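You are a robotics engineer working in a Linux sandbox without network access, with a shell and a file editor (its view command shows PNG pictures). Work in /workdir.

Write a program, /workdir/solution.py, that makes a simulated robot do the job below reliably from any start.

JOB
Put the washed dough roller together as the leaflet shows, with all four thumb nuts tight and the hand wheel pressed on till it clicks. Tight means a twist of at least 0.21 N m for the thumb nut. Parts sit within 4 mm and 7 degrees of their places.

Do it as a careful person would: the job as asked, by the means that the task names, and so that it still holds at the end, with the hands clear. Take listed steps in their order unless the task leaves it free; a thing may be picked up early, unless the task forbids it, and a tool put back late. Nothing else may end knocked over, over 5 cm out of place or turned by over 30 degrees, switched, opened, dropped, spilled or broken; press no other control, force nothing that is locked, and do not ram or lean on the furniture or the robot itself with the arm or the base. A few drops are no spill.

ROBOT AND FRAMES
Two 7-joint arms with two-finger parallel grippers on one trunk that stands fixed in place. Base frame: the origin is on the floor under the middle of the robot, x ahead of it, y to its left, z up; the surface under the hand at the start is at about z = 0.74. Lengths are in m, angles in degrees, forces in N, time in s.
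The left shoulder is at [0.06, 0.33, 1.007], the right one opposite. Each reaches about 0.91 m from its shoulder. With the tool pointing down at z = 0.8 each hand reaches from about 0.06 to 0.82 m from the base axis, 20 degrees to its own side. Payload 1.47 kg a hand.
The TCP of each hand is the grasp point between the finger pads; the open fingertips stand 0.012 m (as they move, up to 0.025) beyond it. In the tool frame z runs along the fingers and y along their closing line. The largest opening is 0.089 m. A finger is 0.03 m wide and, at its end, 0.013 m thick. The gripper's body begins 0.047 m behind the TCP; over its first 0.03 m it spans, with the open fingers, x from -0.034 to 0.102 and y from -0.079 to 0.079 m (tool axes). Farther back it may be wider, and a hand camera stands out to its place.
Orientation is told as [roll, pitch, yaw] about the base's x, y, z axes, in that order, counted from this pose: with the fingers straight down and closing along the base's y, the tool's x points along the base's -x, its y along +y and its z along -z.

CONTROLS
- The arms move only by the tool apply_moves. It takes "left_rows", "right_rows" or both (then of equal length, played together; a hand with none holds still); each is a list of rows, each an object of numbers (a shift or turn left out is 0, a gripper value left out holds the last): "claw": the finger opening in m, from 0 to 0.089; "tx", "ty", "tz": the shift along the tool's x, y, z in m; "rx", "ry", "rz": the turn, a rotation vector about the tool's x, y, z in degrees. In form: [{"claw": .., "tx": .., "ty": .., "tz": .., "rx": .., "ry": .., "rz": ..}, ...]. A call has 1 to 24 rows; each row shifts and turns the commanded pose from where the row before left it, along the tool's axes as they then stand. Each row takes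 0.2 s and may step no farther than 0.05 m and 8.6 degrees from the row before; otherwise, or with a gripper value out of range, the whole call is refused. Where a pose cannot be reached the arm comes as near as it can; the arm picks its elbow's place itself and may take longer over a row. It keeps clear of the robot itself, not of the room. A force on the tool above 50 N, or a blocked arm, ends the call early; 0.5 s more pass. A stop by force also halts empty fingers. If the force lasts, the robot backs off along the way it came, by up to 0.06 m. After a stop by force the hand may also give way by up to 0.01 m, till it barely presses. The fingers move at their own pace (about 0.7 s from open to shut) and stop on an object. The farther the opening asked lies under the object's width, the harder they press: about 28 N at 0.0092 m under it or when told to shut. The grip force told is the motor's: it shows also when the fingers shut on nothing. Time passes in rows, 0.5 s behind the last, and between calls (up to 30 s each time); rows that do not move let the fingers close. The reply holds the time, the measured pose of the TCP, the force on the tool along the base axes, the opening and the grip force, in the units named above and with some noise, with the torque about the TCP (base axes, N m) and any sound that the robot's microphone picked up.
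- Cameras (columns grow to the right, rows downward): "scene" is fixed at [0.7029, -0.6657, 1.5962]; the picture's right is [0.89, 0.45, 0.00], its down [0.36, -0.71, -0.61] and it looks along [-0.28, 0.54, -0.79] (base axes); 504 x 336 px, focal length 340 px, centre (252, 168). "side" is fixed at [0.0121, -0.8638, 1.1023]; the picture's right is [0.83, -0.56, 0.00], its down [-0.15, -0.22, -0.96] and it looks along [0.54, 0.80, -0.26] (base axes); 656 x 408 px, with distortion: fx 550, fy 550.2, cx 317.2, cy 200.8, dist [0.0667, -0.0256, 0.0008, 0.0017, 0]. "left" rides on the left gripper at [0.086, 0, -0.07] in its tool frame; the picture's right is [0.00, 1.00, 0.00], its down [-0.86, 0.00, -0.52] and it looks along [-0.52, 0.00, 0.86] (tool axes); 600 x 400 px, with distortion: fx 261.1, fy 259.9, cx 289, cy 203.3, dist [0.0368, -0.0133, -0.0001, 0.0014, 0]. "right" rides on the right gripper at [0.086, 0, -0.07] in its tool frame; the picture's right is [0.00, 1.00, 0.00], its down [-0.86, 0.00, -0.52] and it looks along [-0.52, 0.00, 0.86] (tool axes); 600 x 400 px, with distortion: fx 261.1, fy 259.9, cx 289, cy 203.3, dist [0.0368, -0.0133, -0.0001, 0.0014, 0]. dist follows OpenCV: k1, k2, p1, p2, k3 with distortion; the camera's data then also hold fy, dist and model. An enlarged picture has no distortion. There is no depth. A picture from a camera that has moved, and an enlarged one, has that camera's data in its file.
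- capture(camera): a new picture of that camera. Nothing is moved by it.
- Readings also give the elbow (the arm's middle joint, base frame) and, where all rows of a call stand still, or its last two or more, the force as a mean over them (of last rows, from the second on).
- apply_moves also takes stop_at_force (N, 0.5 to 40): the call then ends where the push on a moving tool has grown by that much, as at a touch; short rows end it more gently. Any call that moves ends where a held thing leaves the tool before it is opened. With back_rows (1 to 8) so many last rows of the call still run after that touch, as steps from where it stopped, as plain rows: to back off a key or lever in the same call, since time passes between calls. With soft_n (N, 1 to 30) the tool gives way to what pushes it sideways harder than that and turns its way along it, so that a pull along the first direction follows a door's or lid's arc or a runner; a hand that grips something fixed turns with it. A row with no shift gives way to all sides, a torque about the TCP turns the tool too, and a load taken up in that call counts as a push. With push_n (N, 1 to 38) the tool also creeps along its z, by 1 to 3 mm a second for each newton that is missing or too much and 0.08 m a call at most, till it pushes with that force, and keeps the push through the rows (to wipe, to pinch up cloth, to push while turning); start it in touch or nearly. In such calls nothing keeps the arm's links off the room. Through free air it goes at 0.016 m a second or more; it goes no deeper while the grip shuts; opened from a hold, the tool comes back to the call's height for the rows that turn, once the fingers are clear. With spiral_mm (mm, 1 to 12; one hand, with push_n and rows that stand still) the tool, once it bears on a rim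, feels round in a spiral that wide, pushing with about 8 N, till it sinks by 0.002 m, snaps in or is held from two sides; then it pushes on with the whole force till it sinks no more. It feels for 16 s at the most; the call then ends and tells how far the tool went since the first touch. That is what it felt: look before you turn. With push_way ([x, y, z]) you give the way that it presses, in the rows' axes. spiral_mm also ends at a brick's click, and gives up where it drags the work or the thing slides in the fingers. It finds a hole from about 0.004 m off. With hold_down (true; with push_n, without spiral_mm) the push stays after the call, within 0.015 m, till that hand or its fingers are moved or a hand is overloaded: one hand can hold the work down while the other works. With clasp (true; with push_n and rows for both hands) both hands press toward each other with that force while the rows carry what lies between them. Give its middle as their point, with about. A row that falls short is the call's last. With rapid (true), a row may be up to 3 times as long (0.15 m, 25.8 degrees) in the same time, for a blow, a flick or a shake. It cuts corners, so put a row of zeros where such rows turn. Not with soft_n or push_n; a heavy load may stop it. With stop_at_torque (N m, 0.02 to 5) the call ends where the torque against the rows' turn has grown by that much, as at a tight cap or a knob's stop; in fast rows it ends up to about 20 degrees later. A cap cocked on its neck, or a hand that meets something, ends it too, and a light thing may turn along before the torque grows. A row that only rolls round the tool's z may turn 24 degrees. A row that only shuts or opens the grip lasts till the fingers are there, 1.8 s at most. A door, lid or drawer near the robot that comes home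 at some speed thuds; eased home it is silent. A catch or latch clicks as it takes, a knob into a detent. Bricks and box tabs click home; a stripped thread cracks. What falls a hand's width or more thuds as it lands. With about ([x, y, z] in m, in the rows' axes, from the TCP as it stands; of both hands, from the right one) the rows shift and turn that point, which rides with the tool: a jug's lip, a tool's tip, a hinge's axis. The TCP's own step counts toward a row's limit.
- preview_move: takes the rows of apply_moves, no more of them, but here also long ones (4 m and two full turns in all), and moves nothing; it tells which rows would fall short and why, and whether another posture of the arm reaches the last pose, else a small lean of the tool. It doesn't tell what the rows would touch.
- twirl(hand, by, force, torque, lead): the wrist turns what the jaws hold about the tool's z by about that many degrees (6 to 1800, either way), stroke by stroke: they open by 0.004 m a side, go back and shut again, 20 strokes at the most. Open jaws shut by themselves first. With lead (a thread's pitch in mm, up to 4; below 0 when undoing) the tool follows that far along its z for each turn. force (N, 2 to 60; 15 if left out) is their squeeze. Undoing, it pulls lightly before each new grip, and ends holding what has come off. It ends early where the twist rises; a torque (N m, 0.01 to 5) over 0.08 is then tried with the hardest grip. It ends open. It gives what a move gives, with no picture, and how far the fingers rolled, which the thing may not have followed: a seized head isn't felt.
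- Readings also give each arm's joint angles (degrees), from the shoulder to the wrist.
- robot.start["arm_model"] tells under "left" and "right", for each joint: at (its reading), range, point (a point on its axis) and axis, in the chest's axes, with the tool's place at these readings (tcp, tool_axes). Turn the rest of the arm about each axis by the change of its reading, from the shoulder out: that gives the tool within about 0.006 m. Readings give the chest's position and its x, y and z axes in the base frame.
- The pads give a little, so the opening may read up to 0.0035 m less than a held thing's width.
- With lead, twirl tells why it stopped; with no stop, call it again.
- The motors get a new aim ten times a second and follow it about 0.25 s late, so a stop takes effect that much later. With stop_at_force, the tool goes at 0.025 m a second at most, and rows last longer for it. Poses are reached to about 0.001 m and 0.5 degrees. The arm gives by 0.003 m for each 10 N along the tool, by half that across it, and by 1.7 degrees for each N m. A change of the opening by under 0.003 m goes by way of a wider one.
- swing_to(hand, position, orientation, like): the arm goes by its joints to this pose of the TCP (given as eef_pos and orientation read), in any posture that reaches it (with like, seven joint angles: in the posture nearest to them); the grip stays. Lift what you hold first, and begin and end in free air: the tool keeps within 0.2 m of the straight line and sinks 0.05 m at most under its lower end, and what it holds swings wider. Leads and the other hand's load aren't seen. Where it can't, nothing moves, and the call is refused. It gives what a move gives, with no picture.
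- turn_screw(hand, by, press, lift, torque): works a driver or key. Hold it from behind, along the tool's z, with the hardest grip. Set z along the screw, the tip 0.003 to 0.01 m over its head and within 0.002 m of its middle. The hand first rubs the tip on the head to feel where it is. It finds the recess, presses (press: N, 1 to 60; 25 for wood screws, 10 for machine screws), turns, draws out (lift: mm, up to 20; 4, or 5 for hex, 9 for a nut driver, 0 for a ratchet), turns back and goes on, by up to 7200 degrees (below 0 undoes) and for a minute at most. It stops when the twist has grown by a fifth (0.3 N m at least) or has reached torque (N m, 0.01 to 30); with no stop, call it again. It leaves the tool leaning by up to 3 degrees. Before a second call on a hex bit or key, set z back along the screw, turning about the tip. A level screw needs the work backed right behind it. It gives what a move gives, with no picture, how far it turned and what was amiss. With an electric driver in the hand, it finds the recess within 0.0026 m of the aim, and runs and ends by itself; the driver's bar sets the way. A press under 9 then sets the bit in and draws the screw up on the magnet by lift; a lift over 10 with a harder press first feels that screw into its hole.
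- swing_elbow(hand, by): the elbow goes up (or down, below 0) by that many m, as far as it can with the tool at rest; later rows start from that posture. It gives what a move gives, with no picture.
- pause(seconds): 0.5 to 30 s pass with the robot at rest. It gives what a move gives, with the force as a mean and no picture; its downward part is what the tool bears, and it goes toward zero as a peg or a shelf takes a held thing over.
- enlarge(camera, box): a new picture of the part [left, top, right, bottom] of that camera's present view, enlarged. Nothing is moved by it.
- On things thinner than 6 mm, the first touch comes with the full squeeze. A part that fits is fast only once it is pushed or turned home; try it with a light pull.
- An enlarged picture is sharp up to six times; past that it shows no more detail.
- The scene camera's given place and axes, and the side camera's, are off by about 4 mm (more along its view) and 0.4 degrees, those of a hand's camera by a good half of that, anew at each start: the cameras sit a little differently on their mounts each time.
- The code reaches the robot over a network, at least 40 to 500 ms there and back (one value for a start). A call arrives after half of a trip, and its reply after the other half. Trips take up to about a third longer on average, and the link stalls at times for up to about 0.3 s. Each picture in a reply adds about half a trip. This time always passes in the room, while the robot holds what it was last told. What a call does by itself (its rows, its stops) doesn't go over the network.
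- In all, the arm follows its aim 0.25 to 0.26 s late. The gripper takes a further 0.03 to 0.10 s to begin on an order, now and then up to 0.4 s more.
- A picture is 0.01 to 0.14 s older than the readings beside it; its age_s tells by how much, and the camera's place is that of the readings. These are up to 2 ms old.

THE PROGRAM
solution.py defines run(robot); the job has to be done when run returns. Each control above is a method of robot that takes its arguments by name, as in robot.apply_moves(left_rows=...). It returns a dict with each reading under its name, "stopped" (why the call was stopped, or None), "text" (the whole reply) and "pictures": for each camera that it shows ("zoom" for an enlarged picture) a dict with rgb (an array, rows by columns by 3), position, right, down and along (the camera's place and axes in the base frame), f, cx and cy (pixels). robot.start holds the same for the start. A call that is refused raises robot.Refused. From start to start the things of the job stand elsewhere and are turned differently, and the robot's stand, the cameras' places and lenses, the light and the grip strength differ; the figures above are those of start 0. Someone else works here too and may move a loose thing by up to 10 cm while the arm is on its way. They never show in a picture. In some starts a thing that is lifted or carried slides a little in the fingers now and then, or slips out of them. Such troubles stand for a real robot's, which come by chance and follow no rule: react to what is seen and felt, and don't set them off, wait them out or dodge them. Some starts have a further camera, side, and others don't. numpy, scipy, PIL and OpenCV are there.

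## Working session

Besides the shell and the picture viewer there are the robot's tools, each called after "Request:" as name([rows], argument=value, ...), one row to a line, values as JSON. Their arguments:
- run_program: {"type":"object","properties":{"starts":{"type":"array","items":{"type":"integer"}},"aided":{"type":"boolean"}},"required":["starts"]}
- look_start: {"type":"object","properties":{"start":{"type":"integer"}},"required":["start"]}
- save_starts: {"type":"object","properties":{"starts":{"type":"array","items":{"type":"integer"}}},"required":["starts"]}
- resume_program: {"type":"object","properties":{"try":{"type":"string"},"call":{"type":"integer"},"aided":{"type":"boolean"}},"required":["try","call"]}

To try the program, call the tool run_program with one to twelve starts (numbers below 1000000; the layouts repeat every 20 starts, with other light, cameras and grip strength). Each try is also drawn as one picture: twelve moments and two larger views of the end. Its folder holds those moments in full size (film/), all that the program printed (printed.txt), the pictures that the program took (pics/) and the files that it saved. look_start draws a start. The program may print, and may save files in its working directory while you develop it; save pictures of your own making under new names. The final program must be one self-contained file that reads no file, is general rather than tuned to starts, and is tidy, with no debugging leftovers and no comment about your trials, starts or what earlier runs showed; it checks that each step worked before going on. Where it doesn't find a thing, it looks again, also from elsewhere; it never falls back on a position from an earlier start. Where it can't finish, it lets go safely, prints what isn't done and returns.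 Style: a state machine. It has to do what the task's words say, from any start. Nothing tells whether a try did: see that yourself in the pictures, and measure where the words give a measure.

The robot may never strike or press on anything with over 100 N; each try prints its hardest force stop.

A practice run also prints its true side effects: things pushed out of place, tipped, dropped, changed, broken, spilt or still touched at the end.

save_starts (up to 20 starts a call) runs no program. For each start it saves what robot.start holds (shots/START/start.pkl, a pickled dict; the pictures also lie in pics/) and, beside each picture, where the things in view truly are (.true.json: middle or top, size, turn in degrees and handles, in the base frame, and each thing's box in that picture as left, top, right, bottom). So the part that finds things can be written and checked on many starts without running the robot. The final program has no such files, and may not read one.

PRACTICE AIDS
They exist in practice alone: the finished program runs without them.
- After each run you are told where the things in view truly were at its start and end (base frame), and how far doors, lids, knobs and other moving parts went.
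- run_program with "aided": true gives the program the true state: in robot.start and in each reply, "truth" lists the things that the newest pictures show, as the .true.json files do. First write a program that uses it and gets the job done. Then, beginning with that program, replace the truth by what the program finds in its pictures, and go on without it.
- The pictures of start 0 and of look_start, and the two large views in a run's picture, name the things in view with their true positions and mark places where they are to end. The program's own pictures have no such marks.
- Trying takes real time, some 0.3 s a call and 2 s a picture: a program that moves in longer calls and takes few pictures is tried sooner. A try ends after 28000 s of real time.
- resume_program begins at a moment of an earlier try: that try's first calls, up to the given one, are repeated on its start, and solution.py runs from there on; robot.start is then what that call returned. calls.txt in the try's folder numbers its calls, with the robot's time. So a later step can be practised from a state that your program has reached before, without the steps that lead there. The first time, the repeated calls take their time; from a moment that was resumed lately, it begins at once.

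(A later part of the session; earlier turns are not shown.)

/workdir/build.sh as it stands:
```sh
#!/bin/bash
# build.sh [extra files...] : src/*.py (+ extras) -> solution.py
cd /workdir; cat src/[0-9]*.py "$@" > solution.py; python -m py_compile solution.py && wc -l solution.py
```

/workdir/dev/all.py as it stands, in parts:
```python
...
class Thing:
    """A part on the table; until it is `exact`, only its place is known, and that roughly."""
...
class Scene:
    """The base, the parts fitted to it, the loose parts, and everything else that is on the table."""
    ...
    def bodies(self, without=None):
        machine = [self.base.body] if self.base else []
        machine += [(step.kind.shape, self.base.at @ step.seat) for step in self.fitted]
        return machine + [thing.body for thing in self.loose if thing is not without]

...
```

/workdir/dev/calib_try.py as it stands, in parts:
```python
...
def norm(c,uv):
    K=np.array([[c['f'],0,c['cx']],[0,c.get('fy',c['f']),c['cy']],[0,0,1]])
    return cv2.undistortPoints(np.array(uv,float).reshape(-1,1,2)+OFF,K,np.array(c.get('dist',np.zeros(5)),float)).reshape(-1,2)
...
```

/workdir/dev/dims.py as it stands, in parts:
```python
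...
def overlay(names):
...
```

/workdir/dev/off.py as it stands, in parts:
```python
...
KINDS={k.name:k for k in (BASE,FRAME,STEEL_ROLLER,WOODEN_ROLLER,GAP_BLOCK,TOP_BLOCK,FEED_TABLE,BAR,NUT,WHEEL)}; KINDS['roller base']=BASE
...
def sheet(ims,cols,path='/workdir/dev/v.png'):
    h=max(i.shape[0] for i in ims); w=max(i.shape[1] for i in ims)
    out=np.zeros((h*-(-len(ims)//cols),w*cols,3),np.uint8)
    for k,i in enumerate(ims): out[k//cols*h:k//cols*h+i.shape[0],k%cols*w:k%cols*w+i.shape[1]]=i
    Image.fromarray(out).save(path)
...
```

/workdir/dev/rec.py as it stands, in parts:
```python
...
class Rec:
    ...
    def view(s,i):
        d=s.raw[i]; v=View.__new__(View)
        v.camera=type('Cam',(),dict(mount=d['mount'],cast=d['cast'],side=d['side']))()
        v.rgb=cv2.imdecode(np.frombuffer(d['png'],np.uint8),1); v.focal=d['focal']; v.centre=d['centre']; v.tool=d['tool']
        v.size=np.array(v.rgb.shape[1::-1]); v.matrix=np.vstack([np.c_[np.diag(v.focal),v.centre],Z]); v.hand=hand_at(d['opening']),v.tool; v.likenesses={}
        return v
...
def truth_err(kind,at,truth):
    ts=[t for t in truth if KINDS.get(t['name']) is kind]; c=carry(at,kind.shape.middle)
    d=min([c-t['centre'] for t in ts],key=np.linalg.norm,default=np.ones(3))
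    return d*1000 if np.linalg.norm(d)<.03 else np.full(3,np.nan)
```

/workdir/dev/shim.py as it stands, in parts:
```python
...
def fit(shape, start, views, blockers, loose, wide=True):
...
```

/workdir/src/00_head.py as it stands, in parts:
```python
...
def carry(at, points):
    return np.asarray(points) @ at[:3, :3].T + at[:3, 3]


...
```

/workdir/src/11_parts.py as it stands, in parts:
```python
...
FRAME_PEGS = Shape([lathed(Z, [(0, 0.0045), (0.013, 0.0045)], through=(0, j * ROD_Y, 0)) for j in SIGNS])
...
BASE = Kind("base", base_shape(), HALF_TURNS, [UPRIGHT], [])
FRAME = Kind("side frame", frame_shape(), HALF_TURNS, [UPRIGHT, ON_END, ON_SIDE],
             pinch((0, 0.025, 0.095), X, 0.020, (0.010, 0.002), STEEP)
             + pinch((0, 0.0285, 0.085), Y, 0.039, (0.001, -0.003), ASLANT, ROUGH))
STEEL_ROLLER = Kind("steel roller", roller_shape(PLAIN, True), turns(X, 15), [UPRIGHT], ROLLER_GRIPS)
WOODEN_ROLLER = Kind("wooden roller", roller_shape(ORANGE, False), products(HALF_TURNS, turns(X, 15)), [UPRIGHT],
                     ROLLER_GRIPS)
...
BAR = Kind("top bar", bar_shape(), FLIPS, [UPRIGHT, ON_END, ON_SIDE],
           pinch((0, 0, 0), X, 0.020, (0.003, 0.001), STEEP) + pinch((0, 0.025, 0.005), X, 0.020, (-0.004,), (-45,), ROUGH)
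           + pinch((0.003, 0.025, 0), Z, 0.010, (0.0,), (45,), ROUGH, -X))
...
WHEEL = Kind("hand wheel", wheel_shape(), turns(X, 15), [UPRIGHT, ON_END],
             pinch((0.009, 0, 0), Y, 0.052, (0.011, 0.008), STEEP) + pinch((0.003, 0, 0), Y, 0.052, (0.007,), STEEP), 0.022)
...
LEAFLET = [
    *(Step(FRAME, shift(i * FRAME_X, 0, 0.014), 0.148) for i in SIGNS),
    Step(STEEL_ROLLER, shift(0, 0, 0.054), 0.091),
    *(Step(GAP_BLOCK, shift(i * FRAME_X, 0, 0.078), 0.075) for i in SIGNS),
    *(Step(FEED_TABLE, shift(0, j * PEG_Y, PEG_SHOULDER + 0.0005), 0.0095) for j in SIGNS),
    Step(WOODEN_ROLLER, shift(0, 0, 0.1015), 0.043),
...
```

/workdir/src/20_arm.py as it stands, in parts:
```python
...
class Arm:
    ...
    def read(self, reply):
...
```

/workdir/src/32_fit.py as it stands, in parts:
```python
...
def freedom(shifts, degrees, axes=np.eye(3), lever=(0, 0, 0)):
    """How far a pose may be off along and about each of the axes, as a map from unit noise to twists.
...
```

```bash
cd /workdir; cat src/45_plan.py; cat dev/shim.py dev/drops.py dev/collect_drops.py dev/t_lean.py dev/rec.py
```

```text
# ------------------------------------------------------------------ planning

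PICK_ROOM, RELEASE_ROOM = (0.018, 0.011, 0.006), (0.009, 0.005)


@dataclass(eq=False)
class Spot:
    """A pose that a part is taken from or brought to, and where, from there, it waits on the way."""
    at: np.ndarray
    waiting: np.ndarray
    step: Step = None


@dataclass
class Stance:
    """How a hand stands at a spot, and how far its fingers open there."""
    cost: float = np.inf
    tool: np.ndarray = None
    opening: float = 0.0


@dataclass
class Plan:
    cost: float = np.inf
    arm: Arm = None
    grip: Grip = None
    pick: Stance = None
    goal: Spot = None


def on_table(at):
    return Spot(at, 0.055 * Z)


def seat_of(step, base):
    """The step's spot; the part waits before its entry, and higher than the rods."""
    waiting = (step.entry + 0.008) * np.array(step.out, float)
    waiting[2] = ROD_TOP + 0.022 - carry(step.seat, step.kind.shape.corners)[:, 2].min()
    return Spot(base.at @ step.seat, base.at[:3, :3] @ waiting, step)


class Planner:
    """Chooses arm, grip and stances for one part.

    The hand may stay short of its stance by `give`; if it is `staying`, it keeps to its present orientation.
    """

    def __init__(self, arms, scene, part, give=0.0, staying=False):
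        self.arms, self.scene, self.kind, self.give, self.staying = arms, scene, part.kind, give, staying
        self.relief, self.stances = scene.relief(part), {}

    def stance(self, arm, spot, grip, rooms):
        key = arm, spot, grip, rooms
        if key not in self.stances:
            options, best = [], Stance()
            for same in self.kind.symmetries:
                tool = spot.at @ same @ grip.at
                change = apart(tool, arm.now)[1] if self.staying else 0
                if tool[2, 2] < -0.47 and abs(tool[2, 1]) < 0.52 and change < 20:
                    cost = np.degrees(np.arccos(min(-tool[2, 2], 1))) / 40 + 3 * abs(tool[2, 1]) + change / 5
                    cost += 4 * sum(apart(tool, bump)[0] < 0.03 and abs(tool[:3, 1] @ bump[:3, 1]) > 0.85
                                    for bump in self.scene.bumps)
                    options.append((cost + max(arm.strain(tool), arm.strain(moved(tool, spot.waiting))), tool))
            for (cost, tool), (rank, room) in itertools.product(sorted(options, key=lambda o: o[0]), enumerate(rooms)):
                cost, opening = cost + 0.4 * rank, grip.width + room
                if cost < best.cost and not grip.fouls(self.kind.shape, opening):
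                    cost += self.relief.tightness(moved(tool, self.give * Z), grip.width, opening)
                    best = Stance(cost, tool, opening) if cost < best.cost else best
            self.stances[key] = best
        return self.stances[key]

    def direct(self, origin, goals, grips=None):
        """The best way to bring the part to a goal in one grip; `goals` gives the cost that follows each."""
        best, least = Plan(), min(goals.values(), default=np.inf)
        for grip, arm in itertools.product(sorted(grips or self.kind.grips, key=lambda grip: grip.cost), self.arms):
            if grip.cost + least >= best.cost:
                break
            pick = self.stance(arm, origin, grip, PICK_ROOM)
            for goal, onward in goals.items():
                cost = grip.cost + pick.cost + onward
                if cost < best.cost and not (goal.step and grip.cost >= ROUGH):
                    cost += self.stance(arm, goal, grip, RELEASE_ROOM).cost
                    best = Plan(cost, arm, grip, pick, goal) if cost < best.cost else best
        return best

    def lay_bys(self):
        """Spots on open ground where the part can be set down; a roller would roll off them."""
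        shape, spots = self.kind.shape, []
        for place in () if self.kind.rolls else self.scene.clearings(self.arms, np.linalg.norm(shape.half)):
            for turned in products(turns(Z, 45), self.kind.rests):
                at = self.relief.rested(shape, moved(turned, np.r_[place, TABLE] - carry(turned, shape.middle)))
                points = carry(at, shape.points)
                level = abs(points[:, 2].min() - TABLE - self.relief.lift(np.r_[place, TABLE][None])) < 0.001
                new = all(max(apart(at @ same, spot.at)) > 0.05 for spot in spots[-24:] for same in self.kind.symmetries)
                if level and new and self.relief.lift(points, 0.009) < 0.001 and points[:, 0].min() > self.scene.front:
                    spots.append(on_table(at))
        return spots

    def plan(self, origin, goals, relays=True):
        """Straight to a goal if that goes well enough; else by way of lay-bys, to change the grip or the hand."""
        goals, spots = dict.fromkeys(goals, 0.0), []
        best = self.direct(origin, goals)
        for bearable in (9, 24, 45) if relays else ():
            if best.cost > bearable:
                spots = spots or self.lay_bys()
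                goals = {**goals, **{spot: 3 + self.direct(spot, goals).cost for spot in spots}}
                best = self.direct(origin, goals)
        return best if best.arm else self.direct(origin, goals, self.kind.spare_grips)


def has_room(arm, tool, relief):
    """Whether the arm can hold its hand there, well clear of everything."""
    return arm.strain(tool) < np.inf and relief.lift(carry(tool, hand_skin(hand_at(WIDEST))[1][::4]), 0.02) < -0.02


def vantages(arm, thing, scene, count, avoid=()):
    """Tool poses from which the hand camera has a good look at the thing, each from another side."""
    relief, blockers = scene.relief(), scene.bodies(thing)
    probes = carry(thing.at, thing.kind.shape.points[::len(thing.kind.shape.points) // 30])
    options = []
    for off, ahead, aside in itertools.product(range(-120, 121, 40), (25, 6), (-26, -13, 0, 13, 26)):
        tool = looking_at(thing.middle, arm.bearing(thing.at) + 180 + off, 0.29, 0, ahead, aside)
        if has_room(arm, tool, relief):
            eye = carry(tool, CAMERA_MOUNT[:3, 3])
            way = unit(thing.middle - eye)
            hidden = 1 - in_sight(eye, probes, blockers).mean()
            options.append((4 * hidden + 3 * (1 + way[2]) + 0.3 * arm.strain(tool), tool, way))
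    chosen, ways, last = [], [unit(thing.middle - view.eye[:3, 3]) for view in avoid], arm.now
    for _ in range(count if options else 0):
        def cost(option):
            angle = min([np.degrees(np.arccos(min(option[2] @ other, 1))) for other in ways] + [32])
            trip = np.linalg.norm(option[1][:3, 3] - last[:3, 3]) + abs(arm.roll_for(option[1]) - arm.roll_for(last)) / 250
            return option[0] + trip - angle / 12
        _, last, way = min(options, key=cost)
        chosen.append(last)
        ways.append(way)
    return chosen


# ================= dev shim (logging only) =================
import pickle as _pk, time as _tm, sys as _sys, traceback as _tb, resource as _rs
np.set_printoptions(suppress=True, precision=1, linewidth=200)
_KINDS = (BASE, FRAME, STEEL_ROLLER, WOODEN_ROLLER, GAP_BLOCK, TOP_BLOCK, FEED_TABLE, BAR, NUT, WHEEL)
_S = dict(t=0.0, truth=[], n=0, t0=_tm.time(), job=None, pic=0, all={})
_log = open('log.txt', 'w'); _rec = open('rec.pkl', 'wb')
def _L(*a):
    print(f"{_S['t']:7.1f} {_tm.time()-_S['t0']:5.0f} #{_S['n']}", *a, file=_log, flush=True)
def _name(shape):
    for k in _KINDS:
        if k.shape is shape: return k.name
        if 'bulk' in k.__dict__ and k.bulk is shape: return 'bulk:' + k.name
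def _vid(v):
    if not hasattr(v, 'vid'):
        v.vid = _S['pic'] = _S['pic'] + 1
        _pk.dump(('view', v.vid, dict(png=cv2.imencode('.jpg', v.rgb, [cv2.IMWRITE_JPEG_QUALITY, 98, cv2.IMWRITE_JPEG_SAMPLING_FACTOR, cv2.IMWRITE_JPEG_SAMPLING_FACTOR_444])[1].tobytes(), focal=v.focal, centre=v.centre, tool=v.tool, mount=v.camera.mount,
                 cast=v.camera.cast, side=v.camera.arm.side, opening=2 * abs(v.hand[0].solids[0].corners[:, 1]).min())), _rec)
    return v.vid
def _err(name, at):
    k = [k for k in _KINDS if k.name == name][0]
    ts = [t for t in _S['truth'] if t['name'] == ('roller base' if k is BASE else name)]
    if not ts: return ''
    c = carry(at, k.shape.middle); t = min(ts, key=lambda t: np.linalg.norm(c - t['centre']))
    if np.linalg.norm(c - t['centre']) > .03: return 'err -'
    return f"err {1000*(c-t['centre'])} yaw {(heading(at)-t['yaw']+45)%90-45:.1f} tilt {np.degrees(np.arccos(np.clip(at[2,2],-1,1))):.1f}/{t['tilt']}"
class _Proxy:
    def __init__(s, r): s._r = r; s.Refused = r.Refused; s.start = r.start
    def __getattr__(s, name):
        f = getattr(s._r, name)
        def call(**kw):
            _S['n'] += 1
            try: r = f(**kw)
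            except s.Refused as e:
                _L('   REFUSED', name, e, kw); raise
            _S['t'] = r.get('time_s', _S['t'])
            if r.get('truth') is not None and r.get('pictures'): _S['truth'] = r['truth']; _S['all'].update({(t['name'], tuple(np.round(t['centre'], 2))): t for t in r['truth']})
            h = 'left' if 'left_rows' in kw or kw.get('hand') == 'left' else 'right'
            if name == 'preview_move':
                if 'fall short' in r['text']: _L('   preview', r['text'][:300])
            elif 'time_s' in r:
                rows = kw.get(h + '_rows', []); opts = {k: v for k, v in kw.items() if 'rows' not in k}
                extra = [l for l in r['text'].split('\n') if not l.startswith(('time_s', 'left_', 'right_', 'chest', 'left joints', 'right joints', 'truth'))]
                _L(f"     {h[0]} {len(rows)}r {opts or ''} p{np.array(r[h+'_eef_pos'])*1000} o{np.array(r[h+'_orientation'])} F{np.array(r.get(h+'_mean force', r[h+'_wrist_force']))} T{r[h+'_ft_torque']} w{r[h+'_width']*1000:.1f} e{np.array(r[h+'_elbow'])*100}", *extra, 'KEY heard' if r.get('heard') else '')
            if r.get('pictures') and name not in ('capture', 'enlarge'): _L('   (pictures in reply)', list(r['pictures']))
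            return r
        return call
_fit = fit
def fit(shape, start, views, blockers, loose, wide=True):
    found = _fit(shape, start, views, blockers, loose, wide)
    who = _sys._getframe(1).f_code.co_name
    if who == "steady_or_shifted":
        who = "measure" if _sys._getframe(2).f_code.co_name == "measure" else "check"
    if who not in ('orient', 'find_large', 'calibrate', '<genexpr>', 'find_astray', 'take_on'):
        ids = [_vid(v) for v in views]
        _pk.dump(('fit', who, _S['n'], _name(shape), start, ids, [(_name(s), a) for s, a in blockers], loose, wide, (found.at, found.support, found.count), _S['truth']), _rec); _rec.flush()
        tw = twist_between(start, found.at)
        _L(f"  fit {who} {_name(shape)} v{ids if len(ids)<5 else len(ids)} sup {found.support:.2f} n {found.count} d{1000*(carry(found.at,shape.middle)-carry(start,shape.middle))} r{np.degrees(tw[3:])}", _err(_name(shape), found.at))
    return found
_orient = Scene.orient
def _o(self, thing, views):
    t0 = _tm.process_time(); found = _orient(self, thing, views); ids = [_vid(v) for v in views]
    _pk.dump(('orient', _S['n'], thing.kind.name, thing.at, thing.exact, ids, [(_name(s), a) for s, a in self.bodies(thing)], (found.at, found.support, found.count), _S['truth']), _rec); _rec.flush()
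    _L(f"  orient {thing.kind.name} v{ids} sup {found.support:.2f} n {found.count} d{1000*(carry(found.at,thing.kind.core)-thing.middle)} z{found.at[2,:3]*10}", _err(thing.kind.name, found.at), f'{_tm.process_time()-t0:.1f}s')
    return found
Scene.orient = _o
_read = Scene.read
def _r(self, views, wanted, *more):
    _pk.dump(('survey', _S['n'], [_vid(v) for v in views], {k.name: n for k, n in wanted.items()}, self.base and self.base.at, [LEAFLET.index(s) for s in self.fitted]), _rec); _rec.flush()
    _read(self, views, wanted, *more)
    _pk.dump(('loose', [(t.kind.name, t.at, t.exact) for t in self.loose], list(_S['all'].values())), _rec); _S['all'] = {}
    _pk.dump(('ground', cv2.imencode('.png', self.ground.heights.view(np.uint16))[1].tobytes(), self.front), _rec)
    _L('  scene', [(t.kind.name, (t.middle * 1000).round().astype(int).tolist()) for t in [self.base] + self.loose], 'front', self.front)
Scene.read = _r
def _wrap(name):
    f = getattr(Assembly, name)
    def g(self):
        _L(name.upper(), self.part and self.part.kind.name); t0 = _tm.process_time()
        try: r = f(self)
        except Exception as e:
            _L('TROUBLE', name, repr(e)); raise
        if name == 'plan':
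            p = self.plan_made
            _L(f"  plan {p.arm.side} cost {p.cost:.1f} grip p{p.grip.at[:3,3]*1000} z{p.grip.at[:3,2]} w{p.grip.width} open {p.pick.opening:.3f} pick {p.pick.cost:.1f} goal {p.goal.step.seat[:3,3]*1000 if p.goal.step else ('RELAY', p.goal.at[:3,3]*1000)} {_tm.process_time()-t0:.1f}s")
        if name == 'choose' and globals().get('STOP_AFTER', 99) <= len(self.scene.fitted): return State.FINISH
        return r
    setattr(Assembly, name, g)
for _s in State:
    if _s is not State.END: _wrap(_s.name.lower())
def run(robot):
    try: Assembly(_Proxy(robot)).run()
    except Exception:
        _L(_tb.format_exc()); print(_tb.format_exc()[-900:])
    print(f"sim {_S['t']:.0f} s, real {_tm.time()-_S['t0']:.0f} s, cpu {_tm.process_time():.0f} s, {_S['n']} calls, {_rs.getrusage(0).ru_maxrss//1000} MB")
    _log.close(); _rec.close()

# ================= dev: lets go of parts on purpose, to exercise the recovery =================
_cross, _swing, _D = Assembly.cross, Arm.swing, dict(job=None, done=set(), rng=None)
DROP_SHARES = globals().get('DROP_SHARES', (0, 0, 0.25, 0.5))
def _c(self, arm, goal, claw=None):
    _D['job'] = self
    return _cross(self, arm, goal, claw)
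def _s(self, goal):
    job = _D['job']
    if _D['rng'] is None: _D['rng'] = np.random.default_rng(int(abs(self.angles).sum() * 10))
    if job.grip and job.goal.step and job.part.kind not in _D['done'] and job.part.kind.name in globals().get('DROP_KINDS', job.part.kind.name):
        _D['done'].add(job.part.kind)
        share = _D['rng'].choice(DROP_SHARES); line = self.line(self.now, goal)
        if share: self.move(*line[:max(1, int(share * len(line)))])
        _L('INJECT', job.part.kind.name, share, self.now[:3, 3] * 1000)
        self.play([{"claw": min(job.grip.width + 0.012, WIDEST)}, {"tx": 0.0}, {"tx": 0.0}]); self.fingers(0)
        return None
    return _swing(self, goal)
Assembly.cross, Arm.swing = _c, _s

# ================= dev: drops one part of each large kind, surveying after each =================
def _collect(self):
    self.survey(); rng = np.random.default_rng(int(abs(self.arms[0].angles).sum() * 10) + int(self.scene.base.at[0, 3] * 1e4))
    for kind in (FEED_TABLE, BAR, WOODEN_ROLLER, STEEL_ROLLER, FRAME):
        try:
            self.part = next(t for t in self.scene.loose if t.kind is kind); self.close_views = []
            if self.plan() is not State.PICK: continue
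            self.pick(); self.take_aim(); arm = self.arm
            goal = moved(self.aim.tool, self.goal.waiting)
            raised, over = self.scene.relief().route(arm, goal, arm.width, carry(inverse(self.grip.at), kind.shape.points))
            share = rng.choice((-0.5, 0, 0, 0.4)) if kind is FRAME else rng.choice((-0.5, 0, 0.3, 0.6, 0.85))
            if share < 0: raised = moved(arm.now, 0.5 * (raised[:3, 3] - arm.now[:3, 3]))
            arm.move(*arm.line(arm.now, raised)); line = arm.line(arm.now, over)
            if share > 0: arm.move(*line[:max(1, int(share * len(line)))])
            _L('INJECT', kind.name, share, arm.now[:3, 3] * 1000)
            arm.play([{"claw": min(self.grip.width + 0.012, WIDEST)}] + [{"tx": 0.0}] * 4); self.grip = None
            self.recover()
            views = self.look_round(self.scene.base.at[1, 3])
            if kind is FRAME: views += self.look_round(self.scene.base.at[1, 3])
            self.scene.read(views, collections.Counter(step.kind for step in self.todo))
        except (Trouble, StopIteration) as e:
            _L('skipped', kind.name, repr(e)); self.troubles = 0; self.recover()
Assembly.run = _collect
__name__='x'; exec(open('/workdir/dev/t_mc.py').read())
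ims=[]
for spec in sys.argv[1:]:
    run,k,kn=spec.split(':'); kind=[q for n,q in KINDS.items() if n.startswith(kn)][0]
    r=Rec(run); e=[e for e in r.events if e[0]=='survey'][int(k)]; views=[r.view(i) for i in e[2]]
    g=[x for x in r.events if x[0]=='ground'][0]; s=Scene(); s.ground.heights[:]=cv2.imdecode(np.frombuffer(g[1],np.uint8),-1).view(np.int16); s.front=g[2]
    s.base=Thing(BASE,e[4]); s.fitted=[LEAFLET[i] for i in e[5]]
    t0=time.time(); n=len(kind.leanings); t1=time.time()
    chart=s.chart(views,.004,[],s.front); gs=leaning_guesses(chart,kind,s.relief(),.02,16); t2=time.time()
    fits=[fit(kind.shape,g,views,s.bodies(),freedom(.005,6,lever=-g[:3,:3]@kind.shape.middle)) for g in gs]
    print(spec,len(views),'views',n,'leanings %.0f %.0f %.0f s'%(t1-t0,t2-t1,time.time()-t2))
    order=np.argsort([-f.support for f in fits])
    for i in order[:6]: f=fits[i]; print('   rank',i,'sup %.2f'%f.support,f.count,(carry(f.at,kind.shape.middle)*1000).round(),'up',f.at[2,:3],'moved %.0f mm %.0f deg'%(1000*np.linalg.norm(carry(f.at,kind.shape.middle)-carry(gs[i],kind.shape.middle)),apart(f.at,gs[i])[1]))
"""load rec.pkl of a run"""
exec(open('/workdir/dev/off.py').read())
class Rec:
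    def __init__(s,run):
        s.run=run; s.raw={}; s.events=[]; s.cache={}
        f=open(f'/workdir/runs/{run}/rec.pkl','rb')
        while True:
            try: e=pickle.load(f)
            except Exception: break
            if e[0]=='view': s.raw[e[1]]=e[2]
            else: s.events.append(e)
    def view(s,i):
        d=s.raw[i]; v=View.__new__(View)
        v.camera=type('Cam',(),dict(mount=d['mount'],cast=d['cast'],side=d['side']))()
        v.rgb=cv2.imdecode(np.frombuffer(d['png'],np.uint8),1); v.focal=d['focal']; v.centre=d['centre']; v.tool=d['tool']
        v.size=np.array(v.rgb.shape[1::-1]); v.matrix=np.vstack([np.c_[np.diag(v.focal),v.centre],Z]); v.hand=hand_at(d['opening']),v.tool; v.likenesses={}
        return v
    def fits(s,who=None,name=None):
        for e in s.events:
            if e[0]=='fit' and who in(None,e[1]) and (name is None or e[3] in name):
                yield types.SimpleNamespace(who=e[1],n=e[2],kind=KINDS[e[3]],start=e[4],ids=e[5],blockers=bodies_of(e[6]),loose=e[7],wide=e[8],at=e[9][0],support=e[9][1],count=e[9][2],truth=e[10])
    def orients(s):
        for e in s.events:
            if e[0]=='orient': yield types.SimpleNamespace(n=e[1],kind=KINDS[e[2]],start=e[3],exact=e[4],ids=e[5],blockers=bodies_of(e[6]),at=e[7][0],support=e[7][1],count=e[7][2],truth=e[8])
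def bodies_of(l): return [(KINDS[n[5:]].bulk if n.startswith('bulk:') else KINDS[n].shape,a) for n,a in l]
def crop(v,shape,at,blockers=(),size=440,pad=.25,marks=True):
    px=v.project(carry(at,shape.corners)); lo,hi=px.min(0),px.max(0); lo=np.maximum(lo,0); hi=np.minimum(hi,v.size); c=(lo+hi)/2; h=max((hi-lo).max()*(.5+pad),10); k=size/(2*h)
    M=np.array([[k,0,size/2-k*c[0]],[0,k,size/2-k*c[1]]]); im=cv2.warpAffine(v.rgb,M,(size,size),flags=cv2.INTER_CUBIC)
    m=Marks(v,shape,at,list(blockers),.002,2000)
    if m.count>=8 and marks:
        pl,w=m.match(np.zeros(m.count),0)
        for u,ww in zip(m.pixels@M[:,:2].T+M[:,2],w/np.maximum(m.weights,.01)): cv2.circle(im,(int(u[0]*16),int(u[1]*16)),20,(0,255,255) if ww>.3 else (255,0,255),-1,cv2.LINE_AA,4)
    return im
def truth_err(kind,at,truth):
    ts=[t for t in truth if KINDS.get(t['name']) is kind]; c=carry(at,kind.shape.middle)
    d=min([c-t['centre'] for t in ts],key=np.linalg.norm,default=np.ones(3))
    return d*1000 if np.linalg.norm(d)<.03 else np.full(3,np.nan)
```

```bash
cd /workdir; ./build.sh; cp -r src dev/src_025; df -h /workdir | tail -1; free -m
```

```text
2137 solution.py
/dev/vda        252G  2.7G   79G   4% /
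               total        used        free      shared  buff/cache   available
Mem:            3987         355        3481          13         374        3631
Swap:              0           0           0
```

Request:
run_program(starts=[117,118])

```text
start 117: the program ran to its end; ended at 1155 s after 511 calls; force stops 0; side effects: none; picture: runs/025_start117/film.png
truly, at the start (base frame, m): roller base middle [0.465, 0.037, 0.821], turned -76.0 degrees; steel roller middle [0.432, 0.358, 0.769], turned -173.0 degrees; wooden roller middle [0.505, 0.377, 0.769], turned -173.0 degrees; side frame middle [0.61, -0.14, 0.81], turned -90.0 degrees; gap block middle [0.658, -0.037, 0.756], turned -88.0 degrees; top block middle [0.477, -0.218, 0.762], turned -166.0 degrees; top bar middle [0.654, 0.471, 0.761], turned -173.0 degrees; feed table middle [0.574, 0.467, 0.762], turned -83.0 degrees; side frame middle [0.61, -0.21, 0.81], turned -90.0 degrees; gap block middle [0.606, 0.034, 0.756], turned -47.0 degrees; top block middle [0.411, -0.32, 0.762], turned -57.0 degrees; top bar middle [0.672, 0.322, 0.761], turned -173.0 degrees; feed table middle [0.593, 0.306, 0.762], turned -83.0 degrees; hand wheel middle [0.611, -0.312, 0.775], turned 178.0 degrees; thumb nut middle [0.445, -0.384, 0.749], turned -136.0 degrees; thumb nut middle [0.551, -0.406, 0.747], turned 141.0 degrees
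truly, at the end (base frame, m): roller base middle [0.465, 0.037, 0.821], turned -76.0 degrees; steel roller middle [0.467, 0.029, 0.794], turned -166.0 degrees; wooden roller middle [0.465, 0.038, 0.841], turned -166.0 degrees; side frame middle [0.486, -0.046, 0.815], turned -76.0 degrees; gap block middle [0.443, 0.121, 0.818], turned -76.0 degrees; top block middle [0.444, 0.12, 0.862], turned 104.0 degrees; top bar middle [0.444, 0.119, 0.882], turned 104.0 degrees; feed table middle [0.517, 0.05, 0.817], turned -77.0 degrees; side frame middle [0.443, 0.12, 0.815], turned -76.0 degrees; gap block middle [0.485, -0.045, 0.818], turned -76.0 degrees; top block middle [0.486, -0.045, 0.862], turned -76.0 degrees; top bar middle [0.485, -0.045, 0.882], turned -76.0 degrees; feed table middle [0.413, 0.024, 0.817], turned -76.0 degrees; hand wheel middle [0.494, -0.083, 0.794], turned -167.0 degrees; thumb nut middle [0.479, 0.129, 0.894], turned -69.0 degrees; thumb nut middle [0.409, 0.111, 0.894], turned -105.0 degrees
The dough roller is put together.

start 118: the program ran to its end; ended at 1193 s after 516 calls; force stops 0; side effects: none; picture: runs/025_start118/film.png
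truly, at the start (base frame, m): roller base middle [0.427, 0.085, 0.821], turned -91.0 degrees; steel roller middle [0.331, 0.4, 0.769], turned -180.0 degrees; wooden roller middle [0.406, 0.41, 0.769], turned -180.0 degrees; side frame middle [0.504, -0.089, 0.81], turned -90.0 degrees; gap block middle [0.277, 0.188, 0.756], turned 48.0 degrees; top block middle [0.31, -0.135, 0.762], turned 54.0 degrees; top bar middle [0.565, 0.485, 0.761], turned -180.0 degrees; feed table middle [0.485, 0.491, 0.762], turned -90.0 degrees; side frame middle [0.504, -0.159, 0.81], turned -90.0 degrees; gap block middle [0.299, 0.134, 0.756], turned -75.0 degrees; top block middle [0.428, -0.366, 0.753], turned 37.0 degrees; top bar middle [0.565, 0.335, 0.761], turned -180.0 degrees; feed table middle [0.566, 0.055, 0.753], turned 82.0 degrees; hand wheel middle [0.504, -0.261, 0.775], turned 177.0 degrees; thumb nut middle [0.372, -0.364, 0.747], turned -108.0 degrees; thumb nut middle [0.603, -0.061, 0.747], turned 17.0 degrees
truly, at the end (base frame, m): roller base middle [0.427, 0.085, 0.821], turned -91.0 degrees; steel roller middle [0.427, 0.075, 0.794], turned 179.0 degrees; wooden roller middle [0.426, 0.085, 0.841], turned -1.0 degrees; side frame middle [0.428, 0.169, 0.815], turned -91.0 degrees; gap block middle [0.426, 0.0, 0.818], turned 89.0 degrees; top block middle [0.428, 0.17, 0.862], turned 89.0 degrees; top bar middle [0.429, 0.169, 0.882], turned 89.0 degrees; feed table middle [0.481, 0.084, 0.817], turned -91.0 degrees; side frame middle [0.426, -0.001, 0.815], turned -91.0 degrees; gap block middle [0.427, 0.17, 0.818], turned 89.0 degrees; top block middle [0.426, 0.0, 0.862], turned 90.0 degrees; top bar middle [0.426, 0.0, 0.882], turned 89.0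 degrees; feed table middle [0.373, 0.085, 0.817], turned 89.0 degrees; hand wheel middle [0.425, -0.039, 0.794], turned 2.0 degrees; thumb nut middle [0.464, 0.169, 0.894], turned -24.0 degrees; thumb nut middle [0.462, -0.001, 0.894], turned 11.0 degrees
The dough roller is put together.
```

```bash
cd /workdir; cat dev/off.py; head -30 dev/t_mc.py; cat > dev/t_drop0.py <<'E'
exec(open('/workdir/dev/rec.py').read())
for run in ['024_start%d'%s for s in (60,61,62,64,77,78)]:
    r=Rec(run); L=[e for e in r.events if e[0]=='loose']; S=[e for e in r.events if e[0]=='survey']
    first=None
    for k,(l,s) in enumerate(zip(L,S)):
        big=[t for t in l[2] if t['name'] in KINDS and not KINDS[t['name']].patch and KINDS[t['name']] is not BASE]
        if first is None: first=big; print(run,'base',(s[4] is not None and s[4][:3,3].round(3)))
        out=[]
        for t in big:
            still=any(u['name']==t['name'] and np.linalg.norm(np.array(u['centre'])-t['centre'])<.004 for u in first)
            d=min([np.linalg.norm(carry(a,KINDS[n].shape.middle)-t['centre']) for n,a,_ in l[1] if n==t['name']]+[1])
            if d>.006: out.append(f"{t['name']} {np.round(t['centre'],3)} tilt {t['tilt']} d={d*1000:.0f}")
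        print('  ',k,len(s[2]),'views',len(l[1]),'found;', ' | '.join(out))
E
python dev/t_drop0.py
```

```text
"""offline helpers: load a survey, draw overlays"""
import pickle,time,glob,sys,types,os,json
open('/workdir/dev/all.py','w').write(''.join(open(f).read() for f in sorted(glob.glob('/workdir/src/[0-9]*.py'))))
exec(compile(open('/workdir/dev/all.py').read(),'/workdir/dev/all.py','exec'))
from PIL import Image
np.set_printoptions(suppress=True,precision=2,linewidth=170)
KINDS={k.name:k for k in (BASE,FRAME,STEEL_ROLLER,WOODEN_ROLLER,GAP_BLOCK,TOP_BLOCK,FEED_TABLE,BAR,NUT,WHEEL)}; KINDS['roller base']=BASE
def load(path):
    d=pickle.load(open(path,'rb'))
    rb=types.SimpleNamespace(start=d['start'])
    arms={h:Arm(rb,h) for h in ('left','right')}; views=[]; truth={}
    for h,p,rd,tr in d['views']:
        arms[h].read(rd); views.append(View(arms[h].camera,p))
        for t in tr or []: truth[(t['name'],tuple(t['centre']))]=t
    for t in d['start'].get('truth',[]): truth[(t['name'],tuple(t['centre']))]=t
    return arms,views,list(truth.values())
def true_pose(t):
    k=KINDS[t['name']]; c=np.array(t['centre']); yaw=t['yaw']
    if k in(STEEL_ROLLER,WOODEN_ROLLER,WHEEL): yaw=-90+((yaw+90)%180-90)
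    T=turn(Z,yaw); return k,moved(T,c-T[:3,:3]@k.shape.middle)
def overlay(v,items,scale=1):
    im=cv2.resize(v.rgb,None,fx=scale,fy=scale,interpolation=cv2.INTER_CUBIC)
    for sh,T in items:
        m=Marks(v,sh,T,[o for o in items if o[1] is not T],.002,2000)
        if m.count>=8:
            pl,w=m.match(np.zeros(m.count),0)
            for u,ww in zip((m.pixels+.5)*scale-.5,w/np.maximum(m.weights,.01)): cv2.circle(im,(int(u[0]*16),int(u[1]*16)),14,(0,255,255) if ww>.3 else (255,0,255),-1,cv2.LINE_AA,4)
    return im
def sheet(ims,cols,path='/workdir/dev/v.png'):
    h=max(i.shape[0] for i in ims); w=max(i.shape[1] for i in ims)
    out=np.zeros((h*-(-len(ims)//cols),w*cols,3),np.uint8)
    for k,i in enumerate(ims): out[k//cols*h:k//cols*h+i.shape[0],k%cols*w:k%cols*w+i.shape[1]]=i
    Image.fromarray(out).save(path)
def relief_image(r,s=4): return cv2.applyColorMap((np.sqrt(r.heights[::s,::s]/3000).clip(0,1)*255).astype(np.uint8),cv2.COLORMAP_TURBO)[...,::-1].copy()
SURVEY_FILES=sorted(glob.glob('/workdir/runs/009*/survey.pkl'))
"""Monte-Carlo of the planner: t_mc.py mode n [kinds]; mode: open (every rest, open table) | near (against the base) | on (on the assembly)"""
exec(open('/workdir/dev/rec.py').read())
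def scene_of(run,k=0):
    r=Rec(run); g=[e for e in r.events if e[0]=='ground'][k]; s=Scene()
    s.ground.heights[:]=cv2.imdecode(np.frombuffer(g[1],np.uint8),-1).view(np.int16); s.front=g[2]
    f=[f for f in r.fits('measure') if f.kind is BASE][0]; s.base=Thing(BASE,f.start); return s
ARMS=list(load(SURVEY_FILES[0])[0].values())
def describe(p): return 'NONE' if not p.arm else f"{p.cost:.0f}{'s' if p.grip.cost>=ROUGH else ''}{'' if p.goal.step else 'R'}"
if __name__=='__main__':
    mode,n=sys.argv[1],int(sys.argv[2]); rng=np.random.default_rng(1)
    scenes=[scene_of(r) for r in ('022_start48','022_start32','022_start33','022_start34','022_start35','022_start36')]
    for kind in dict.fromkeys(st.kind for st in LEAFLET):
        if sys.argv[3:] and kind.name not in sys.argv[3:]: continue
        out=[]; t0=time.time(); i=[st.kind for st in LEAFLET].index(kind); cnt=sum(st.kind is kind for st in LEAFLET)
        rests=kind.rests+([turn(Y,62)] if kind is WHEEL else [])
        for k in range(n):
            s=scenes[k%6]; j=i+rng.integers(cnt); s.fitted=LEAFLET[:j]; s.loose=[]; rel=s.relief()
            rest=rests[k%len(rests)] if mode=='open' else rests[0] if rng.random()<.4 and kind is not FRAME else rests[1 if kind is FRAME else rng.integers(min(len(rests),3))]
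            low=Relief([(Shape([BASE.shape.solids[0]]),s.base.at)],s.ground)
            for _ in range(5000):
                T=turn(Z,rng.uniform(0,360))@rest; c=s.base.at[:3,3]+np.r_[rng.uniform(-.3,.3,2),0]
                at=moved(T,c-carry(T,kind.shape.middle)); at=(rel if mode=='on' else s.ground).rested(kind.shape,at); P=carry(at,kind.shape.points)
                if P[:,0].min()<s.front or s.ground.lift(P*(1,1,0)+(0,0,TABLE))>.012: continue
                if mode=='open' and rel.lift(P,.03)<.012 and P[:,0].max()<.75: break
                if mode=='on' and P[:,2].min()>TABLE+.011 and (np.abs(carry(inverse(s.base.at),c)[:2])<(.1,.07)).all(): break
                if mode=='near' and low.lift(P)<.001 and np.min(BASE.shape.solids[0].gap(carry(inverse(s.base.at),P*(1,1,0)+(0,0,TABLE+.006))))<.015 and all(min(so.gap(carry(inverse(a),P)).min() for so in sh.solids)>0 for sh,a in s.bodies()): break
            part=Thing(kind,at); s.loose=[part]
            pl=Planner(ARMS,s,part); p=pl.plan(on_table(at),[seat_of(st,s.base) for st in LEAFLET[j:] if st.kind is kind])
            w=np.linalg.norm(pl.relief.way_out(kind.shape,at))
            out.append(f"{[r is rest for r in rests].index(True)}:{describe(p)}{'>%.0f'%(w*1000) if w else ''}")
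024_start60 base False
   0 11 views 17 found; 
   1 10 views 15 found; steel roller [0.38 0.25 0.77] tilt 90 d=1000 | wooden roller [0.46 0.26 0.77] tilt 90 d=1000 | top bar [0.61 0.34 0.76] tilt 0 d=6 | feed table [0.73 0.28 0.75] tilt 0 d=198
   2 10 views 17 found; top bar [0.61 0.34 0.76] tilt 0 d=150
   3 10 views 17 found; wooden roller [0.46 0.26 0.77] tilt 90 d=236 | top bar [0.43 0.09 0.76] tilt 13 d=210
   4 10 views 15 found; steel roller [0.38 0.25 0.77] tilt 90 d=1000 | wooden roller [0.38 0.04 0.77] tilt 90 d=1000 | top bar [0.43 0.09 0.76] tilt 13 d=208 | steel roller [ 0.4  -0.01  0.8 ] tilt 74 d=1000 | wooden roller [0.36 0.04 0.77] tilt 90 d=1000
   5 20 views 15 found; steel roller [ 0.4  -0.01  0.8 ] tilt 74 d=1000 | wooden roller [0.36 0.04 0.77] tilt 90 d=1000 | side frame [ 0.56 -0.24  0.81] tilt 0 d=70
024_start61 base False
   0 11 views 17 found; 
   1 10 views 17 found; feed table [0.49 0.27 0.76] tilt 0 d=10
   2 10 views 17 found; top bar [0.61 0.34 0.76] tilt 0 d=124
   3 10 views 17 found; wooden roller [0.46 0.41 0.77] tilt 90 d=222 | feed table [0.48 0.27 0.76] tilt 0 d=37
   4 10 views 17 found; steel roller [0.38 0.4  0.77] tilt 90 d=52
   5 20 views 17 found; side frame [ 0.56 -0.09  0.81] tilt 0 d=70
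024_start62 base False
   0 9 views 17 found; 
   1 9 views 17 found; 
   2 9 views 17 found; 
   3 9 views 17 found; wooden roller [0.41 0.46 0.77] tilt 90 d=90
   4 9 views 16 found; steel roller [0.33 0.45 0.77] tilt 90 d=1000 | wooden roller [0.42 0.37 0.78] tilt 95 d=10 | steel roller [-0.69  0.6   0.02] tilt 90 d=1000
   5 18 views 14 found; steel roller [-0.69  0.6   0.02] tilt 90 d=1000 | side frame [ 0.51 -0.04  0.81] tilt 0 d=1000 | side frame [ 0.51 -0.11  0.81] tilt 0 d=1000 | side frame [ 0.53 -0.09  0.81] tilt 32 d=1000 | side frame [ 0.51 -0.12  0.81] tilt 15 d=1000
024_start64 base False
   0 12 views 17 found; 
   1 10 views 17 found; feed table [0.71 0.35 0.75] tilt 0 d=13
   2 10 views 17 found; top bar [0.57 0.24 0.76] tilt 0 d=150 | top bar [0.44 0.13 0.74] tilt 180 d=294
   3 10 views 17 found; wooden roller [0.41 0.3  0.77] tilt 90 d=175 | top bar [0.44 0.13 0.74] tilt 180 d=295
   4 10 views 15 found; steel roller [0.33 0.28 0.77] tilt 90 d=1000 | wooden roller [0.42 0.13 0.77] tilt 87 d=1000 | top bar [0.44 0.13 0.74] tilt 180 d=294 | steel roller [0.09 0.24 0.06] tilt 62 d=1000
   5 20 views 15 found; steel roller [0.09 0.24 0.06] tilt 63 d=1000 | side frame [ 0.51 -0.19  0.81] tilt 0 d=70 | top bar [0.44 0.13 0.74] tilt 180 d=295 | steel roller [0.09 0.25 0.06] tilt 63 d=1000
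024_start77 base False
   0 12 views 17 found; 
   1 10 views 17 found; feed table [0.59 0.31 0.76] tilt 0 d=12
   2 10 views 16 found; top bar [0.65 0.47 0.76] tilt 0 d=151 | top bar [0.49 0.21 0.74] tilt 0 d=214
   3 10 views 17 found; wooden roller [0.51 0.38 0.77] tilt 90 d=92 | top bar [0.49 0.21 0.74] tilt 0 d=214
   4 10 views 16 found; steel roller [0.43 0.36 0.77] tilt 90 d=1000 | top bar [0.49 0.21 0.74] tilt 0 d=215 | steel roller [0.46 0.09 0.77] tilt 90 d=1000
   5 20 views 15 found; steel roller [0.46 0.09 0.77] tilt 90 d=1000 | side frame [ 0.61 -0.14  0.81] tilt 0 d=70 | top bar [0.49 0.21 0.74] tilt 0 d=214
024_start78 base False
   0 12 views 17 found; 
   1 10 views 17 found; 
   2 10 views 17 found; 
   3 9 views 16 found; steel roller [0.33 0.4  0.77] tilt 90 d=1000 | steel roller [0.37 0.32 0.77] tilt 90 d=1000
   4 20 views 17 found; side frame [ 0.5  -0.09  0.81] tilt 0 d=70
```

```bash
cd /workdir; cat > dev/t_drop1.py <<'E'
"""t_drop1.py RUN:k ... : replay Scene.read on recorded surveys, listing large parts vs truth"""
exec(open('/workdir/dev/rec.py').read())
def survey_of(spec):
    run,k=spec.split(':'); k=int(k); r=Rec(run if '_' in run else '024_start'+run)
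    S=[e for e in r.events if e[0]=='survey']; L=[e for e in r.events if e[0]=='loose']; G=[e for e in r.events if e[0]=='ground']
    e=S[k]; views=[r.view(i) for i in e[2]]; cams={}
    for v in views: v.camera=cams.setdefault(v.camera.side,v.camera)
    s=Scene(); s.base=Thing(BASE,e[4]) if e[4] is not None else None; s.fitted=[LEAFLET[i] for i in e[5]]
    if k: s.ground.heights[:]=cv2.imdecode(np.frombuffer(G[k-1][1],np.uint8),-1).view(np.int16); s.front=G[k-1][2]
    if k and L:
        first=[Thing(KINDS[n],a,x) for n,a,x in L[0][1]]
        s.pegs=[(FRAME_PEGS,t.at) for t in first if t.kind is FRAME]; s.cradles=[t.body for t in first if t.kind in (STEEL_ROLLER,WOODEN_ROLLER,BAR,WHEEL)]
    wanted=collections.Counter({KINDS[n]:c for n,c in e[3].items()})
    truth=[]
    if L:
        for n in set(t['name'] for t in L[k][2]):
            if n in KINDS and KINDS[n] is not BASE: truth+=[t for t in L[k][2] if t['name']==n][-sum(st.kind is KINDS[n] for st in LEAFLET)-2:]
    return s,views,wanted,truth,(L[k][1] if L else None)
if __name__=='__main__':
    for spec in sys.argv[1:]:
        s,views,wanted,truth,was=survey_of(spec); t0=time.time(); s.read(views,wanted)
        print(spec,len(views),'views %.0f s'%(time.time()-t0),'leaflet',[l.corners.min(0).round(2).tolist()+l.corners.max(0).round(2).tolist() for l in s.leaflet],'front',s.front)
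        for t in s.loose:
            if not t.kind.patch:
                f=fit(t.kind.shape,t.at,views,s.bodies(t),freedom(.001,1),wide=False)
                print('   ',t.kind.name,(carry(t.at,t.kind.shape.middle)*1000).round(),'up',t.at[2,:3],'sup %.2f'%f.support,f.count,'err',truth_err(t.kind,t.at,truth).round(0))
        items=s.bodies(); sheet([overlay(v,items) for v in views[:12]],3)
E
python dev/t_drop1.py 60:1
```

```text
60:1 10 views 7 s leaflet [[0.7, -0.25, 0.74, 0.8, 0.12, 0.89]] front 0.2985
    side frame [ 561. -240.  810.] up [-0. -0.  1.] sup 0.60 852 err [ 1.  0. -0.]
    side frame [ 560. -310.  810.] up [-0.01  0.    1.  ] sup 0.54 702 err [ 0. -0.  0.]
    feed table [493.  97. 761.] up [0.11 0.03 0.99] sup 0.55 814 err [-0. -1.  0.]
    feed table [536. 288. 762.] up [ 0.   -0.01  1.  ] sup 0.59 961 err [-1.  0. -0.]
    top bar [615. 334. 766.] up [ 0.09 -0.07  0.99] sup 0.55 901 err [-0. -1.  5.]
    top bar [615. 185. 765.] up [ 0.07 -0.09  0.99] sup 0.56 1033 err [-0.  0.  4.]
```

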